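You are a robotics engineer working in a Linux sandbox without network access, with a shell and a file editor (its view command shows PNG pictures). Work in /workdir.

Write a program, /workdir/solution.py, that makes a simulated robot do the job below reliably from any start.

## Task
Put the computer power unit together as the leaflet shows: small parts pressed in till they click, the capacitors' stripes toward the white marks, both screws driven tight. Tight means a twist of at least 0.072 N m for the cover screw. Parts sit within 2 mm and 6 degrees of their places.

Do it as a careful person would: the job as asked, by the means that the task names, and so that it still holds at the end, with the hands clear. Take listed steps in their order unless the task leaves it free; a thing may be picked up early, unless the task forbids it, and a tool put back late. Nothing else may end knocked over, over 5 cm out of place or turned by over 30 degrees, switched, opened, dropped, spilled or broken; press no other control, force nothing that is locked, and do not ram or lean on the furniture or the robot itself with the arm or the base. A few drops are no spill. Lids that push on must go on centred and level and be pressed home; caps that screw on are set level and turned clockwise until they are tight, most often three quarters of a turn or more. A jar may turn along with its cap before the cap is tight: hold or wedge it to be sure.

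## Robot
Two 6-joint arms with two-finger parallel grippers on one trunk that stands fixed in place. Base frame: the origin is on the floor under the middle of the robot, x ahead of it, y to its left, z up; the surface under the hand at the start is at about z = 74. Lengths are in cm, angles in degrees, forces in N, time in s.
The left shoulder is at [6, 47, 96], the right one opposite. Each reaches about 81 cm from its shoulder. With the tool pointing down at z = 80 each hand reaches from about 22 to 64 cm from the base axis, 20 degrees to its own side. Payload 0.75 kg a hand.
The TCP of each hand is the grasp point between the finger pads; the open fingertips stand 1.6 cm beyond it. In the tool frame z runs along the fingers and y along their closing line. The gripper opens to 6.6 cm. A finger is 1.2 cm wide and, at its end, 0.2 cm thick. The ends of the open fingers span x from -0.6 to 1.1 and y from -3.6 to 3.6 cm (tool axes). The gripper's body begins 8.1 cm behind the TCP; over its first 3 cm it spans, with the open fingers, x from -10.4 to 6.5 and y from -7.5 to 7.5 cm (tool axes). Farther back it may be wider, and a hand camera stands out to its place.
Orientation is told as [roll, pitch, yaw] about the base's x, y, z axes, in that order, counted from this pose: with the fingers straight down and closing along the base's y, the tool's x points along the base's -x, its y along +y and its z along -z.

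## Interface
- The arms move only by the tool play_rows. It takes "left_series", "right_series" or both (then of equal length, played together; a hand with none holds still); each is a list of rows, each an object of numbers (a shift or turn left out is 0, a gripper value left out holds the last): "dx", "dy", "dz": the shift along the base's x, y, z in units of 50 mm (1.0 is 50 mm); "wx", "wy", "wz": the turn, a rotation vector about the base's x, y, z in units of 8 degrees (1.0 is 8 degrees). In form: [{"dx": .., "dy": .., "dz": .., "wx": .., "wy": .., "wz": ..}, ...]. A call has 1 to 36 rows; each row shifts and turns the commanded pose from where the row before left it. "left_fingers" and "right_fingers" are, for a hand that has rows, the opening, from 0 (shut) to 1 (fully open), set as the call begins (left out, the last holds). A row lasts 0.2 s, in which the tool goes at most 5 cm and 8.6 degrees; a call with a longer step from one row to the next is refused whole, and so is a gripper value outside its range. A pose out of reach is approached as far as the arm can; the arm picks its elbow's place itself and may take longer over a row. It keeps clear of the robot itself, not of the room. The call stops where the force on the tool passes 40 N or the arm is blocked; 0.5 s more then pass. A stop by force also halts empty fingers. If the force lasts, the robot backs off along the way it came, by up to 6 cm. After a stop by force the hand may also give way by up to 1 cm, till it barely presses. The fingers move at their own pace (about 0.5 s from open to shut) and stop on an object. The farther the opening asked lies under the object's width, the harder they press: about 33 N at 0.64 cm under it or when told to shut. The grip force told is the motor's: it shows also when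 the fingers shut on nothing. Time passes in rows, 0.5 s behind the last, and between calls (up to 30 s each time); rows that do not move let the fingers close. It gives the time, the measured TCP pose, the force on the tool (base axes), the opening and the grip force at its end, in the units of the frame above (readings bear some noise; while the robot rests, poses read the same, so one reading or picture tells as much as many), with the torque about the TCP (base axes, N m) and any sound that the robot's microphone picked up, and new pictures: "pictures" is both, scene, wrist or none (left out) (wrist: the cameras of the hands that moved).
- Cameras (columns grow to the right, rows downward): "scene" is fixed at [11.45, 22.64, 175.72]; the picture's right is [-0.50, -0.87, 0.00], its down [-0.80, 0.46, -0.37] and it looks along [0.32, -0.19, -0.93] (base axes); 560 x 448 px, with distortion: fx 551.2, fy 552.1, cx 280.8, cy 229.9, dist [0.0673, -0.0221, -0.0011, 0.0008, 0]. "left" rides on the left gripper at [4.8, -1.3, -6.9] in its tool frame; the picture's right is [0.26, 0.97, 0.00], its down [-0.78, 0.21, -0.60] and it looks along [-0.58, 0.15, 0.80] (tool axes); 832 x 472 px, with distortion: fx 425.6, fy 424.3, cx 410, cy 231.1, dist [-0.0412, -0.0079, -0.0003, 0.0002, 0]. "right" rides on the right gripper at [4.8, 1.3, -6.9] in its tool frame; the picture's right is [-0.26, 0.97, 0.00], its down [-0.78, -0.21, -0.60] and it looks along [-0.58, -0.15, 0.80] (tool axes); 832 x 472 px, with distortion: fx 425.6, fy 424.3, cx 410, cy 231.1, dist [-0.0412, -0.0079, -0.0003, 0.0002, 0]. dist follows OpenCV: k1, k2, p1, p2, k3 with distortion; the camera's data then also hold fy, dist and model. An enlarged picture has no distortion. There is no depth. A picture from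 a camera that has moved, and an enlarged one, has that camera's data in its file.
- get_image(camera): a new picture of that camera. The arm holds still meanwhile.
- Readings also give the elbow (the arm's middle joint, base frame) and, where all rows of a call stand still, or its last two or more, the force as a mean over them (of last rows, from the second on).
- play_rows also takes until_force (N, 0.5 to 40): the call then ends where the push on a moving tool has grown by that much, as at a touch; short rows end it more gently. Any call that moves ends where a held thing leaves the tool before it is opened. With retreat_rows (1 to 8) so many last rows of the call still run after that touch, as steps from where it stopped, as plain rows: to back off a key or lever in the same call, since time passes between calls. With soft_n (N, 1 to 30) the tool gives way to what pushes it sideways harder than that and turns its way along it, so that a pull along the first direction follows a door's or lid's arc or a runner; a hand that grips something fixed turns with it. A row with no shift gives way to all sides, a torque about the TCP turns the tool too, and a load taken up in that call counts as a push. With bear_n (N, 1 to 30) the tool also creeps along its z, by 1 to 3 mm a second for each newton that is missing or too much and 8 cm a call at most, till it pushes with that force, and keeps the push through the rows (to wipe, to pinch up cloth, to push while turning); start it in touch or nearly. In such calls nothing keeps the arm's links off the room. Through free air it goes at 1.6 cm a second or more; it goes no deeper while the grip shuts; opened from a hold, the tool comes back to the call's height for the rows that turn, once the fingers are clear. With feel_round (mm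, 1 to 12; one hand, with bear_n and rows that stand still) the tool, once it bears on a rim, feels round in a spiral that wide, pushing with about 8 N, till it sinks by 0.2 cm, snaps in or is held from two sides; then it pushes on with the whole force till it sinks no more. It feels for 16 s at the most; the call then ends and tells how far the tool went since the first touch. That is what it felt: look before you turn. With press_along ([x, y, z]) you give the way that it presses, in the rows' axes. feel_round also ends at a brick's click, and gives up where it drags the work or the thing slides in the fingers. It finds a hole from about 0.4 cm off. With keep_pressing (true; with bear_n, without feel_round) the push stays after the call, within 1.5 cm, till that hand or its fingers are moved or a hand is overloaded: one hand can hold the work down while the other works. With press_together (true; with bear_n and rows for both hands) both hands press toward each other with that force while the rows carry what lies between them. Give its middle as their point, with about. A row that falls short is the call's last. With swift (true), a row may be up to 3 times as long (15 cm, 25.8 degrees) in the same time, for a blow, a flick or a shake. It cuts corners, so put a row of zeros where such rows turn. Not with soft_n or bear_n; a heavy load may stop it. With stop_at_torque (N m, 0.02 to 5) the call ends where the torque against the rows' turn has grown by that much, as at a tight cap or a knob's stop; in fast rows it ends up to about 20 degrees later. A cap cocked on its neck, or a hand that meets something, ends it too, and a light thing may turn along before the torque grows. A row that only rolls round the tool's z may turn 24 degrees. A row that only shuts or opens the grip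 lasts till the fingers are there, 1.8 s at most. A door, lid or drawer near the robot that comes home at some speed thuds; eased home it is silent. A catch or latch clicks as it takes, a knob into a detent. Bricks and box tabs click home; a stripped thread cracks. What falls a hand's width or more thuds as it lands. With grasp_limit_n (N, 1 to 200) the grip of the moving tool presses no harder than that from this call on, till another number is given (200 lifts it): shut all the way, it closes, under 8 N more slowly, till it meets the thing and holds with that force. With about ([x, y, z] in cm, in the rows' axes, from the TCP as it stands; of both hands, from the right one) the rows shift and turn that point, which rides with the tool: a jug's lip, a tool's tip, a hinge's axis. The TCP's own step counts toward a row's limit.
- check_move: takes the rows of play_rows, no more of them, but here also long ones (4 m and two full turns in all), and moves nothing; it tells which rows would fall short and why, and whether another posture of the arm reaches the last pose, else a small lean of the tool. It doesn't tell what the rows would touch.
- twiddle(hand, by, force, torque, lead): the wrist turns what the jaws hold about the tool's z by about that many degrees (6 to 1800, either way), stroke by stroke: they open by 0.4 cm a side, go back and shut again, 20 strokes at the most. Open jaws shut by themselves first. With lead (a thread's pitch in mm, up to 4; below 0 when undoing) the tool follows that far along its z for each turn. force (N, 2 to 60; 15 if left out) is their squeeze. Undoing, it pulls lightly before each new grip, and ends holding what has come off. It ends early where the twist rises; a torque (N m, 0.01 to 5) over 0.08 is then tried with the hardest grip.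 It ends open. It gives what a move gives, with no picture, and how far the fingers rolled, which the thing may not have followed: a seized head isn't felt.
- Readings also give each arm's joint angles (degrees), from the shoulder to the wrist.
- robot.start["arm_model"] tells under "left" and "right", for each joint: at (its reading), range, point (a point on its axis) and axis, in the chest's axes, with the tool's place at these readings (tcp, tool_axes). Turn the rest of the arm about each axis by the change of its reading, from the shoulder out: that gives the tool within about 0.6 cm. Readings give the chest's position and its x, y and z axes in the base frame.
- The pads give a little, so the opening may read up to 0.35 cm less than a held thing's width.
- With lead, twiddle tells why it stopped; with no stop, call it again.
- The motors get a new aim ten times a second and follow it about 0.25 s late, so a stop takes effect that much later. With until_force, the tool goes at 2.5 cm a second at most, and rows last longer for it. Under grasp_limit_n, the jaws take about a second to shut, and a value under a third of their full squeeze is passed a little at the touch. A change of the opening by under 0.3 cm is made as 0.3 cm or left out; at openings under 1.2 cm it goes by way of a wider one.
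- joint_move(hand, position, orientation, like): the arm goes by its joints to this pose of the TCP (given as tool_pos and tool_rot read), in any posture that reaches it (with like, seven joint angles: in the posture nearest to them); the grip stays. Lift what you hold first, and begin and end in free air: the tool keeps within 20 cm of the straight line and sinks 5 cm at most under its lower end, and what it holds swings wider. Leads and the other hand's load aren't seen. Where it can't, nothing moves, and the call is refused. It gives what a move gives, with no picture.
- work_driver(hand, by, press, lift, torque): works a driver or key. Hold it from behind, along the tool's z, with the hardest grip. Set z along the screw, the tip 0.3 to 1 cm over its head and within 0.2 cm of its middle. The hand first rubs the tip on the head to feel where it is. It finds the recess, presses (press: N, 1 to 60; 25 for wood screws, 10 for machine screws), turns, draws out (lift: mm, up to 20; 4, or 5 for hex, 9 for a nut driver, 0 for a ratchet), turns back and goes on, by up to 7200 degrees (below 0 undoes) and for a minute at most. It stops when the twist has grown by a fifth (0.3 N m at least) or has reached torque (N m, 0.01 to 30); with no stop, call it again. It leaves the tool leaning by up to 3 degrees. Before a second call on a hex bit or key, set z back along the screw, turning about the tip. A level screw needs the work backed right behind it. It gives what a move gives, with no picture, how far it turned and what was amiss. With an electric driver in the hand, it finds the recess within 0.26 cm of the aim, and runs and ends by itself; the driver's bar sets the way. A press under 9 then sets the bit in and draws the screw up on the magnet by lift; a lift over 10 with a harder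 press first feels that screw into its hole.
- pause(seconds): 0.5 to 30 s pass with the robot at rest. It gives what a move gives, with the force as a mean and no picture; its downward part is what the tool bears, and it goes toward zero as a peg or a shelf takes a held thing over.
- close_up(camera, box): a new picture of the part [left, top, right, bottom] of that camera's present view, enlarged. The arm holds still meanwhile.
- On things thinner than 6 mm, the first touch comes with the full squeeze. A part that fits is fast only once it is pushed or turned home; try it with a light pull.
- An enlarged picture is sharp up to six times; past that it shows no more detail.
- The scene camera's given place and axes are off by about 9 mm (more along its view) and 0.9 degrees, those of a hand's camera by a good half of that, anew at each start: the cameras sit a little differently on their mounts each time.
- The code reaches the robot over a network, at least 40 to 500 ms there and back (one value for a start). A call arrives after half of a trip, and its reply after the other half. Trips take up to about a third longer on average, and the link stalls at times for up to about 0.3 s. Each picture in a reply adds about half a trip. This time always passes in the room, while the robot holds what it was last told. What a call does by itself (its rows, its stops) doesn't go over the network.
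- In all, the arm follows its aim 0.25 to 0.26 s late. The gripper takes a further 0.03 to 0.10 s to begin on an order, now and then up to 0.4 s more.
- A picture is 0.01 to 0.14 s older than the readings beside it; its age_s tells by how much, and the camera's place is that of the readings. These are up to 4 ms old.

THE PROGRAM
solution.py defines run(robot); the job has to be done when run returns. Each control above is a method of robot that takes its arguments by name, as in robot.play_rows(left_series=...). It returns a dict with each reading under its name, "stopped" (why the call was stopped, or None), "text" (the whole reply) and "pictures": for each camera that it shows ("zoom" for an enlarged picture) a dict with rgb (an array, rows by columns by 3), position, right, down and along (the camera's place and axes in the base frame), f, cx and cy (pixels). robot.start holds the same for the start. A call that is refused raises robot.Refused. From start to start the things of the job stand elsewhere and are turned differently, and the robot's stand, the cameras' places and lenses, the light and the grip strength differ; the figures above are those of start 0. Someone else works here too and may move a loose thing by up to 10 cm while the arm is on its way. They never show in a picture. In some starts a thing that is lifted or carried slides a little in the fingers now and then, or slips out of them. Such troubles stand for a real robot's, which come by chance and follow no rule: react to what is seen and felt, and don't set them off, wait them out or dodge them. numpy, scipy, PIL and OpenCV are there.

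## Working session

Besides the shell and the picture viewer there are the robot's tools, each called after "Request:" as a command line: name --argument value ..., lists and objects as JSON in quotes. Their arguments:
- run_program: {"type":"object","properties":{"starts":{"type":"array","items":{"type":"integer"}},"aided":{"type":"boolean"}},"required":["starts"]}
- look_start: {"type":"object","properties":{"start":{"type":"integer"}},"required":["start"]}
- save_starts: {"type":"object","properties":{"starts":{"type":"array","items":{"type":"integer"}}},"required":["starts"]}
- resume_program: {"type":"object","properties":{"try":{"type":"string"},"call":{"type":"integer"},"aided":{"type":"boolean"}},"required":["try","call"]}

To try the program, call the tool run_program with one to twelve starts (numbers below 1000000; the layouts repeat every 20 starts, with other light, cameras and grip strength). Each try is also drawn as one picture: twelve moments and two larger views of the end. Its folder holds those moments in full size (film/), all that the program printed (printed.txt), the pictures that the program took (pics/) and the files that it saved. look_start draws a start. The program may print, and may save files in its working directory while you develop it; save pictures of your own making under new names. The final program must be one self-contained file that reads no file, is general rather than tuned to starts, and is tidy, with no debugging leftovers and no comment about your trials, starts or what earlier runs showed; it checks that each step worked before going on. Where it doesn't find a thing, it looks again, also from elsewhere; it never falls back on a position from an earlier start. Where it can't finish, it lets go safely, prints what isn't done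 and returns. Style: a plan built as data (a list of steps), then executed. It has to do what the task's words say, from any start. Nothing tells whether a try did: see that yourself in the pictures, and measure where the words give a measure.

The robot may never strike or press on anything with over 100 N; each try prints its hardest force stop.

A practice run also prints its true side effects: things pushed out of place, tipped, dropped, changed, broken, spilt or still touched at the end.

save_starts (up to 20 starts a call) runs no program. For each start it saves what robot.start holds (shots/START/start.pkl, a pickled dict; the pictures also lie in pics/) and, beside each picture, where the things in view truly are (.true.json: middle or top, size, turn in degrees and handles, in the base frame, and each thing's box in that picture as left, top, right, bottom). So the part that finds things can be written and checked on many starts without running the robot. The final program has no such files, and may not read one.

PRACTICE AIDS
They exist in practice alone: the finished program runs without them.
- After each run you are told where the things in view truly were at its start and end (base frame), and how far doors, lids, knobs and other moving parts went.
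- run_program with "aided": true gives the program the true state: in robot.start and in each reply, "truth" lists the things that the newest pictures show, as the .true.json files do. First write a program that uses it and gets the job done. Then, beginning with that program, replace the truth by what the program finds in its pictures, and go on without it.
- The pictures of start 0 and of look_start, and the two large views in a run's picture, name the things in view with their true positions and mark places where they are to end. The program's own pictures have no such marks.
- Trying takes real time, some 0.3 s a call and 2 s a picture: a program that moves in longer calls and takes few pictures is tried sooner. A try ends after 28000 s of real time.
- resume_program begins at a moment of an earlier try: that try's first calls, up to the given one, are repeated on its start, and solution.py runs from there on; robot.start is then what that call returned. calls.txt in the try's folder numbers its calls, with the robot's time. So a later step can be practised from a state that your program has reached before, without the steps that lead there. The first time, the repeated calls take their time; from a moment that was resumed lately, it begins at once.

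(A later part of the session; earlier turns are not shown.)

View /workdir/v/a.png

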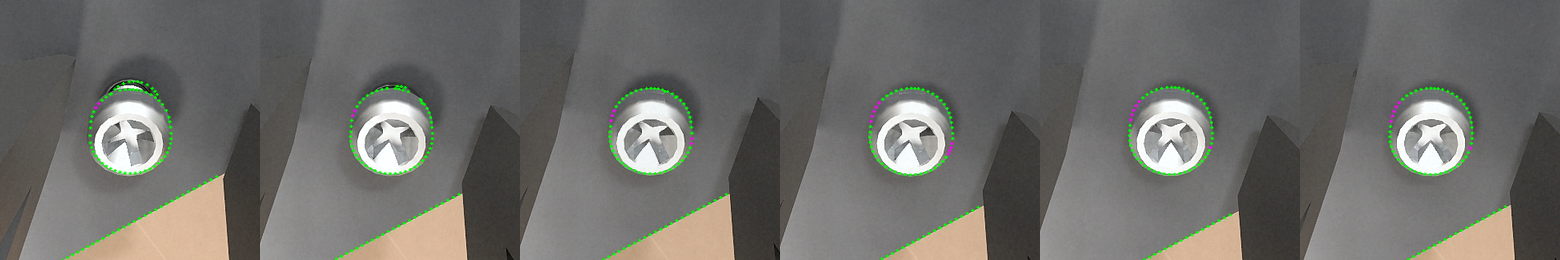

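```bash
cd /workdir; export OMP_NUM_THREADS=1 OPENBLAS_NUM_THREADS=1; (timeout 560 python3 dev/plansim.py "range(0,10)" > /tmp/p0.txt 2>&1 &) ; timeout 560 python3 dev/plansim.py "range(10,20)" > /tmp/p1.txt 2>&1; sleep 5; cat /tmp/p0.txt /tmp/p1.txt | grep -v Warn | sed 's/ | fus[^|]*//; s/ | car[^|]*//; s/ | boa[^|]*//' | paste - - | cut -c1-250; cat dev/x5.py | head -30
```

```text
== 0 [42.5  5.5]	| choe L11>11(10.7) L49>45 L8>8| cap1 L15>15(10.4) L45>45 L0>0 | cap2 L0>0(9.0) L45>45 L8>8 | fann L15>15(0.8) | covr R30>30(1.6) | scr1 R50>30(4.9) | scr2 R50>30(4.9)
== 1 [32.5 10.5]	| choe L42>52(7.8) L8>8| cap1 L0>0(10.7) L45>45 L0>0 | cap2 L38>52(7.6) L8>8 | fann L0>0(0.6) | covr R23>23(1.1) | scr1 L3>3(7.4) 7s L42>38 | scr2 FAIL
== 2 [37.5  0.5]	| choe L4>4(10.5) 6s L49>45 7s L8>8| cap1 FAIL | cap2 L45>45(6.8) L8>8 | fann L23>23(1.6) | covr R8>8(0.6) | scr1 R42>38(3.1) | scr2 FAIL
== 3 [42.5  0.5]	| choe L4>4(10.8) L49>45 L8>8| cap1 R8>8(11.4) R45>45 R15>15 15s R23>23 | cap2 L45>45(7.1) L15>15 | fann L30>30(2.8) | covr R15>15(0.8) | scr1 R5>5(6.1) 7s R43>38 6s | scr2 R40>40(10.1) 6s R42>38 7s
== 4 [42.5  5.5]	| choe L4>4(10.4) L49>45 L15>15| cap1 L45>45(6.5) L0>0 | cap2 FAIL | fann L15>15(0.8) | covr R30>30(1.6) | scr1 R20>60(5.8) | scr2 L33>33(9.3) 6s L42>38 6s
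== 5 [47.5  0.5]	| choe FAIL| cap1 L45>45(8.5) L30>30 | cap2 L45>45(8.8) L23>23 | fann L0>0(3.8) R8>8 | covr R30>30(1.6) | scr1 L25>25(8.4) 6s L42>38 6s | scr2 R18>18(6.6) R42>38
== 6 [37.5  0.5]	| choe L49>45(7.8) 7s L8>8| cap1 FAIL | cap2 FAIL | fann L23>23(1.1) | covr R8>8(0.6) | scr1 R3>3(7.1) 7s R42>38 7s | scr2 L33>33(9.1) 7s L42>38 6s
== 7 [37.5  0.5]	| choe L49>45(7.4) L8>8| cap1 FAIL | cap2 R0>0(10.4) R45>45 R8>8 | fann L23>23(1.1) | covr R8>8(0.6) | scr1 R43>38(3.1) | screw 2 ?
== 8 [47.5  0.5]	| choe FAIL| cap1 L45>45(8.4) L38>38 | cap2 R45>45(8.9) L23>23 | fann L8>8(3.9) R8>8 | covr R23>23(1.6) | scr1 R42>38(3.4) | scr2 L42>38(4.2)
== 9 [47.5  0.5]	| choe FAIL| cap1 L45>45(8.5) L0>0 12s L0>0 12s L30>30 12s | cap2 L38>52(10.0) L23>23 | fann L0>0(3.9) R8>8 | covr R23>23(1.6) | scr1 FAIL | scr2 R3>3(6.6) R42>38
== 10 [42.5  5.5]	| choe L19>19(10.7) 6s L49>45 L8>8| cap1 R45>45(7.2) R0>0 15s L0>0 | cap2 FAIL | fann L15>15(0.8) | covr R30>30(1.6) | scr1 L42>38(4.3) | scr2 R3>3(7.3) 6s R42>38
== 11 [37.5 10.5]	| choe L4>4(10.2) 6s L49>45 6s L8>8| cap1 L8>8(9.0) L45>45 L0>0 | cap2 L8>8(9.1) L45>45 L0>0 | fann L0>0(0.6) | covr R30>30(1.6) | scr1 FAIL | scr2 R43>38(3.2)
== 12 [47.5  0.5]	| choe FAIL| cap1 L15>15(12.5) L45>45 R30>30 | cap2 L53>38(10.5) L23>23 | fann L0>0(3.9) R8>8 | covr R23>23(1.6) | scr1 R42>38(3.1) | screw 2 ?
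== 13 [37.5  0.5]	| choe L49>45(7.5) 6s L8>8| cap1 L52>38(8.0) L0>0 | cap2 L8>8(9.7) L45>45 L8>8 | fann L23>23(1.1) | covr R8>8(0.6) | scr1 R5>5(7.3) 7s R42>38 7s | screw 2 ?
== 14 [32.5  5.5]	| choe L4>4(10.5) L49>45 L8>8| cap1 FAIL | cap2 L15>15(11.2) L45>45 L0>0 | fann L0>0(0.6) | covr R15>15(0.8) | scr1 FAIL | scr2 FAIL
== 15 [42.5  0.5]	| choe L4>4(11.2) 6s L49>45 L8>8| cap1 L45>45(7.8) L8>8 | cap2 FAIL | fann L30>30(1.8) | covr R15>15(0.8) | scr1 L35>45(5.5) 6s | scr2 R3>3(6.2) 7s R42>38 6s
== 16 [37.5  5.5]	| choe L42>52(8.0) 6s L8>8| cap1 L8>8(11.2) L45>45 L0>0 | cap2 L0>0(10.1) L45>45 L0>0 | fann L0>0(0.6) | covr R15>15(1.0) | scr1 R42>38(3.1) | scr2 R18>18(6.7) 7s R42>38 7s
== 17 [47.5  0.5]	| choe FAIL| cap1 FAIL | cap2 L45>45(8.3) L0>0 14s L0>0 14s L0>0 13s | fann L0>0(4.0) R8>8 | covr R23>23(1.6) | scr1 R42>38(3.1) | scr2 R43>38(3.1)
== 18 [47.5  0.5]	| choe FAIL| cap1 R45>45(9.3) R30>30 | cap2 L45>45(8.3) L23>23 | fann L0>0(3.8) R8>8 | covr R23>23(1.6) | scr1 FAIL | scr2 R28>52(5.0)
== 19 [42.5  0.5]	| choe L42>52(8.9) L8>8| cap1 L45>45(7.2) L15>15 | cap2 L0>0(9.1) L45>45 L15>15 | fann L30>30(1.8) | covr R15>15(0.8) | scr1 L40>40(10.1) L42>38 | scr2 R28>53(4.0) 6s
def run(robot):
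    robot=Recorder(robot); instrument(robot)
    try:
        S=Scene(robot); get_bearings(S); print('missing',missing(S))
        for n in S.beliefs: print(n,carry(S.pose_of(n),MESHES[kind_of(n)].middle),'%.0f'%heading(S.pose_of(n)[:3,0]),end='; ')
        snapshot(S,'surveyed')
        seat=S.pose_of('case')@pose(BOARD_SEAT)
        m,c=plan_move(S,'board',seat[None],8.9,[]); a=m.arm; pinch=carry(inverse(m.grasp.tool),m.grasp.point)
        pick(S,a,'board',m.grasp); see_held(S,a,'board',pinch,np.zeros((0,3)),True)
        snapshot(S,'picked')
        goal=lambda dy,dz: shifted(S.pose_of('case')@pose(BOARD_SEAT),(0,dy,dz))@inverse(S.beliefs['board'].mean)
        pt=lambda: S.beliefs['board'].mean[:3,3]
        travel(S,a,goal(-0.5,8.6))
        for dy,dz,lk in ((-0.5,8.0,1),(-0.5,6.2,1),(0.1,4.8,0),(0.1,2.5,1),(0,1.3,1),(0,0.8,0),(0,0.5,0),(0,0.2,0),(0,0,0),(0,-0.2,1)):
            glide(a,goal(dy,dz)); e0=tip_error(a,goal(dy,dz),pt())
            if lk and dz>0: see_held(S,a,'board',pinch,S.outline_of('case'),False)
            e=trim(a,goal(dy,dz),pt(),0.05) if dz>1 else e0
            print(dz,'e0',e0[:3],'e',e,'F',a.force,a.clicks)
        see_held(S,a,'board',pinch,S.outline_of('case'),False); print('rel',gap(S.pose_of('case')@pose(BOARD_SEAT),S.pose_of('board')))
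        q0=a.joints+a.lead; J=(lever(a.tool()[:3,:3]@pinch)@a.jacobian())[:3]
        for F in (4,8,12,16,20,0):
            ok=a.play([q0+np.degrees(J).T@(0,0,-F)/100/STIFFNESS]*3); print(F,ok,tip_error(a,goal(0,0),pt()),a.force,a.clicks)
            if not ok: break
        print(a.reply['text'][-400:])
        see_held(S,a,'board',pinch,S.outline_of('case'),False); print('rel',gap(S.pose_of('case')@pose(BOARD_SEAT),S.pose_of('board')))
        a.set_opening(4.0); S.put('board','case',S.pose_of('board'),(.1,.1,.1,1,1,1)); glide(a,shifted(a.tool(),5*Z)); S.look(a,S.outline_of('board'))
        print('rel',gap(S.pose_of('case')@pose(BOARD_SEAT),S.pose_of('board'))); snapshot(S,'board')
    except Exception: traceback.print_exc()
    robot.save()
```

```bash
cd /workdir && wc -l src/*.py dev/*.py && cat src/a_geom.py src/e_arm.py
```

```text
   128 src/a_geom.py
   110 src/b_mesh.py
   175 src/c_models.py
   361 src/d_vision.py
   167 src/e_arm.py
   152 src/f_terrain.py
   185 src/g_scene.py
   204 src/h_search.py
   116 src/i_grasp.py
   345 src/j_skills.py
    19 src/k_screws.py
   165 dev/c_models_0.py
   173 dev/c_models_1.py
    68 dev/collect1.py
    30 dev/collect2.py
    19 dev/data1.py
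    35 dev/devlib.py
    34 dev/env.py
    12 dev/fits006.py
    24 dev/hooks.py
    15 dev/leads.py
     8 dev/mk.py
    28 dev/off.py
    21 dev/ortho.py
     5 dev/pl.py
    37 dev/plansim.py
    17 dev/plot.py
    58 dev/pnp0.py
    18 dev/rec.py
     3 dev/state.py
     6 dev/t.py
    11 dev/t1.py
    84 dev/tune.py
    34 dev/x1.py
    12 dev/x10.py
    22 dev/x11.py
    20 dev/x12.py
    19 dev/x13.py
    32 dev/x14.py
    30 dev/x15.py
    22 dev/x16.py
    38 dev/x17.py
    47 dev/x18.py
    37 dev/x19.py
    23 dev/x2.py
    55 dev/x3.py
    36 dev/x4.py
    29 dev/x5.py
    28 dev/x6.py
    22 dev/x7.py
    21 dev/x8.py
    27 dev/x9.py
  3387 total
import itertools
import math

import cv2
import numpy as np
from scipy.spatial.transform import Rotation

# ---------------------------------------------------------------- geometry
# Lengths are in cm and angles in degrees; a pose is a 4 x 4 matrix.

X, Y, Z = np.eye(3)


def turn(vector):
    """Rotation matrix of a rotation vector."""
    return cv2.Rodrigues(np.radians(np.asarray(vector, float)))[0]


def turn_vector(matrix):
    return Rotation.from_matrix(matrix[:3, :3]).as_rotvec(degrees=True)


def pose(position=(0, 0, 0), rotation=None):
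    result = np.eye(4)
    result[:3, 3] = position
    if rotation is not None:
        result[:3, :3] = rotation
    return result


def inverse(p):
    return pose(-p[:3, :3].T @ p[:3, 3], p[:3, :3].T)


def carry(p, points):
    return np.asarray(points, float) @ p[:3, :3].T + p[:3, 3]


def shifted(p, shift):
    return pose(p[:3, 3] + shift, p[:3, :3])


def nudged(p, step):
    """The pose shifted by step[:3] and turned about its own origin by step[3:]."""
    return pose(p[:3, 3] + step[:3], turn(step[3:]) @ p[:3, :3])


def gap(a, b):
    """The step that takes pose a to pose b."""
    return np.r_[b[:3, 3] - a[:3, 3], turn_vector(b[:3, :3] @ a[:3, :3].T)]


def norm(vector):
    return float(np.linalg.norm(vector))


def unit(vector):
    return np.asarray(vector, float) / max(norm(vector), 1e-12)


def wrapped(angle):
    return (angle + 180.0) % 360.0 - 180.0


def heading(vector):
    return math.degrees(math.atan2(vector[1], vector[0]))


DOWN = turn(180 * Y)


def tool_rotation(yaw, lean=0.0, roll=0.0):
    """Fingers down, turned by yaw; a lean over 0 lowers the camera's side."""
    return turn(yaw * Z) @ turn(-lean * Y) @ turn(roll * X) @ DOWN


# ---------------------------------------------------------------- kinematics

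UPPER_ARM, UPPER_ARM_BEND, FOREARM, HAND = 30.585, 11.227, 30.0, 19.97
JOINT_LOW = np.array([-175.0, -104.0, 2.0, -175.0, -105.0, -175.0])
JOINT_HIGH = np.array([175.0, 70.0, 178.0, 175.0, 126.0, 175.0])


class Kinematics:
    """Joint angles to tool pose and back, for one arm."""

    def __init__(self, shoulder, sense):
        self.shoulder = np.asarray(shoulder, float)
        self.sense = sense

    def chain(self, q):
        """The tool pose, and the point and axis of each joint."""
        s = self.sense
        base = turn(s * q[0] * Z)
        elbow = self.shoulder + UPPER_ARM * base @ turn((q[1] + UPPER_ARM_BEND) * Y)[:, 2]
        fore = base @ turn((q[1] + q[2]) * Y) @ turn(s * q[3] * Z)
        wrist = elbow + FOREARM * fore[:, 2]
        tool = fore @ turn(q[4] * Y) @ turn(s * q[5] * Z)
        points = np.array([self.shoulder, self.shoulder, elbow, wrist, wrist, wrist])
        axes = np.array([s * Z, base[:, 1], base[:, 1], s * fore[:, 2], fore[:, 1], s * tool[:, 2]])
        return pose(wrist + HAND * tool[:, 2], tool), points, axes

    def forward(self, q):
        return self.chain(q)[0]

    def jacobian(self, q):
        tool, points, axes = self.chain(q)
        return np.vstack([np.radians(np.cross(axes, tool[:3, 3] - points)).T, axes.T])

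    def backward(self, tools):
        """Joint angles with the elbow up for a pose or a stack of poses; NaN where out of reach."""
        wrist = tools[..., :3, 3] - HAND * tools[..., :3, 2] - self.shoulder
        reach = np.linalg.norm(wrist, axis=-1)
        reach = np.where((reach > 8.0) & (reach < UPPER_ARM + FOREARM), reach, np.nan)
        swing = np.arctan2(wrist[..., 1], wrist[..., 0])
        slope = np.arccos(wrist[..., 2] / reach)
        upper = slope - np.arccos((UPPER_ARM**2 + reach**2 - FOREARM**2) / (2 * UPPER_ARM * reach))
        lower = slope + np.arccos((FOREARM**2 + reach**2 - UPPER_ARM**2) / (2 * FOREARM * reach))
        outward = np.stack([np.cos(swing), np.sin(swing), 0 * swing], -1)
        along = outward * np.sin(lower)[..., None] + Z * np.cos(lower)[..., None]
        across = np.cross(Z, outward)
        rest = np.stack([np.cross(across, along), across, along], -2) @ tools[..., :3, :3]
        bend = np.arccos(np.clip(rest[..., 2, 2], -1, 1))
        twist = np.arctan2(rest[..., 1, 2], rest[..., 0, 2])
        roll = np.arctan2(rest[..., 2, 1], -rest[..., 2, 0])
        upper = upper - np.radians(UPPER_ARM_BEND)
        s = self.sense
        return np.degrees(np.stack([s * swing, upper, lower - upper, s * twist, bend, s * roll], -1))
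# ---------------------------------------------------------------- arms

SIDES = {'left': 1, 'right': -1}
FULL_OPENING = 6.6
ROW_SHIFT, ROW_TURN = 5.0, 8.0
FRICTION_BAND = np.array([0.2, 0.58, 0.24, 0.06, 0.05, 0.15])
ROCKING = np.array([0, 0, 0, 0, 0, 1.2])
GRAVITY_SAG = np.array([0.0, 0.0, -0.9, 0.0, 0.3, 0.0])
STIFFNESS = np.array([0.75, 4.6, 4.0, 0.33, 0.65, 0.18])
WANDER = np.array([0.05, 0.05, 0.05, 0.2, 0.2, 0.2])


class Trouble(Exception):
    """A step went wrong; the text tells how."""


def camera_pose(picture):
    axes = np.c_[picture['right'], picture['down'], picture['along']]
    return pose(picture['position'], Rotation.from_matrix(axes).as_matrix())


def rows_between(start, end):
    step = gap(start, end) / np.repeat([ROW_SHIFT, ROW_TURN], 3)
    count = int(max(norm(step[:3]), norm(step[3:])) / 0.95) + 1
    return [dict(zip(('dx', 'dy', 'dz', 'wx', 'wy', 'wz'), (step / count).tolist()))] * count


class Motors:
    """Drives an arm by its joint readings.

    A joint moves only once its command is ahead of it by its friction band. That
    lead is tracked, and is added to each move in the way that the joint has to go.
    """

    def __init__(self, robot, side):
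        self.robot, self.side = robot, side
        self.kinematics = Kinematics((6.0, 47.0 * SIDES[side], 96.0), -SIDES[side])
        self.lead, self.push, self.clicks = np.zeros(6), np.zeros(6), 0
        self.read(robot.start)

    def read(self, reply):
        side = self.side
        rotation = Rotation.from_euler('xyz', reply[side + '_tool_rot'], degrees=True).as_matrix() @ DOWN
        self.reply = reply
        self.locate(pose(reply[side + '_tool_pos'], rotation))
        self.opening = reply[side + '_gripper_width']
        self.force = np.array(reply.get(side + '_mean force', reply[side + '_force']))
        self.clicks += 'snap' in reply['text'] or 'click' in reply['text']

    def locate(self, reading):
        self.reading, self.joints = reading, self.kinematics.backward(reading)

    def crept(self, note, news):
        """Note where the arm is after it has stood still: its joints creep towards the command meanwhile."""
        command = self.joints + self.lead
        note(news)
        self.lead = command - self.joints

    def rows(self, commands):
        tools = [self.kinematics.forward(q + GRAVITY_SAG) for q in [self.joints + self.lead, *commands]]
        return [row for start, end in zip(tools, tools[1:]) for row in rows_between(start, end)]

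    def play(self, commands, fine=False, **options):
        """Lead the command through these joint angles; tells whether every row was played.

        The robot ignores steps under about a millimetre, so fine moves rock the hand a little as they go.
        """
        if fine:
            commands = [q + ROCKING * (-1)**k for k, q in enumerate(commands + commands[-1:])] + commands[-1:]
        rows = self.rows(commands)
        for first in range(0, len(rows), 36):
            self.read(self.robot.play_rows(**{self.side + '_series': rows[first:first + 36]}, **options))
            if self.reply['stopped'] or 'out of reach' in self.reply['text']:
                self.lead, self.push = np.zeros(6), np.zeros(6)
                return False
        self.lead = commands[-1] - self.joints
        return True

    def follow(self, path, touching=False, pushes=None, **options):
        """Move along these joint angles, with a further lead for each if it is to push; tells whether every row was played."""
        band = FRICTION_BAND * (1, norm((self.reading[:3, 3] - self.kinematics.shoulder)[:2]) / 50, 1, 1, 1, 1)
        lead, way, commands = self.lead - self.push, np.zeros(6), []
        last = turned = self.joints
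        for joints in path:
            now = np.where(np.abs(joints - last) > 0.03, np.sign(joints - last), 0)
            turned = np.where(now * way < 0, last, turned)
            way, last = np.where(now, now, way), np.where(now, joints, last)
            lead = np.where(now, now * np.maximum(band, now * lead), lead)
            commands.append(joints + lead)
        pushes = np.zeros((len(commands), 6)) if pushes is None else pushes
        commands, self.push = list(commands + pushes), pushes[-1]
        if not self.play(commands + commands[-1:], **options):
            return False
        if not touching:
            self.lead = np.where((self.joints - turned) * way > 0.1, way * band, self.lead)
        return True

    def set_opening(self, width, wait=3):
        fingers = {self.side + '_fingers': float(np.clip(width / FULL_OPENING, 0, 1))}
        self.play([self.joints + self.lead] * wait, **fingers)

    def gape(self):
        """The true gap between the fingers; the reading is less while they squeeze."""
        return self.opening + 0.15 * (self.reply[self.side + '_finger_force'] > 15)

    def may_reach(self, joints):
        """Whether the robot finds this posture clear of its own body."""
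        step = gap(self.reading, self.kinematics.forward(joints)) / np.repeat([ROW_SHIFT, ROW_TURN], 3)
        row = dict(zip(('dx', 'dy', 'dz', 'wx', 'wy', 'wz'), step.tolist()))
        return 'every row' in self.robot.check_move(**{self.side + '_series': [row]})['text']


class Arm(Motors):
    """An arm in the world's axes. A Kalman filter learns, from each look, where the hand truly is.

    Its state holds four errors of six numbers each: of the robot's stand, of the
    joint readings, of the hand on the wrist, and a small rest that wanders as the arm moves.
    """

    def __init__(self, robot, side):
        self.errors, self.stand = np.zeros(24), np.eye(4)
        self.doubt = spread_of(1.5, 1.5, 1, 0.4, 0.4, 2, *[2.0] * 6, *[0.12] * 3, *[0.7] * 3, *WANDER)
        self.reading = None
        super().__init__(robot, side)
        self.mount = self.told_mount = inverse(self.reading) @ camera_pose(robot.start['pictures'][side])

    def locate(self, reading):
        before = self.reading
        super().locate(reading)
        if before is not None:
            kept = math.exp(-norm(gap(before, self.reading) / np.repeat([8.0, 25.0], 3)))
            fade = np.r_[np.ones(18), np.full(6, kept)]
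            self.errors *= fade
            self.doubt *= np.outer(fade, fade)
            self.doubt[18:, 18:] += (1 - kept**2) * spread_of(*WANDER)

    def ends(self):
        stand, _, hand, wander = self.errors.reshape(4, 6)
        return nudged(np.eye(4), stand) @ self.stand, nudged(np.eye(4), hand + wander)

    def tool(self, joints=None):
        stand, hand = self.ends()
        return stand @ self.kinematics.forward((self.joints if joints is None else joints) + self.errors[6:12]) @ hand

    def joints_for(self, tools):
        stand, hand = self.ends()
        return self.kinematics.backward(inverse(stand) @ tools @ inverse(hand)) - self.errors[6:12]

    def jacobian(self, joints=None):
        joints = self.joints if joints is None else joints
        return both(self.ends()[0]) @ self.kinematics.jacobian(joints + self.errors[6:12])

    def sensitivity(self):
        tool = self.tool()
        return np.hstack([lever(tool[:3, 3]), self.jacobian(), both(tool), both(tool)])

    def belief(self):
        rows = self.sensitivity()
        return Belief(self.side, 'world', self.tool(), rows @ self.doubt @ rows.T)

    def learn(self, belief):
        """Take over what a fit made of this arm's own belief."""
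        rows, before = self.sensitivity(), self.belief().spread
        gain = self.doubt @ rows.T @ np.linalg.inv(before)
        for _ in range(3):
            self.errors += gain @ gap(self.tool(), belief.mean)
        self.doubt -= gain @ (before - belief.spread) @ gain.T
```

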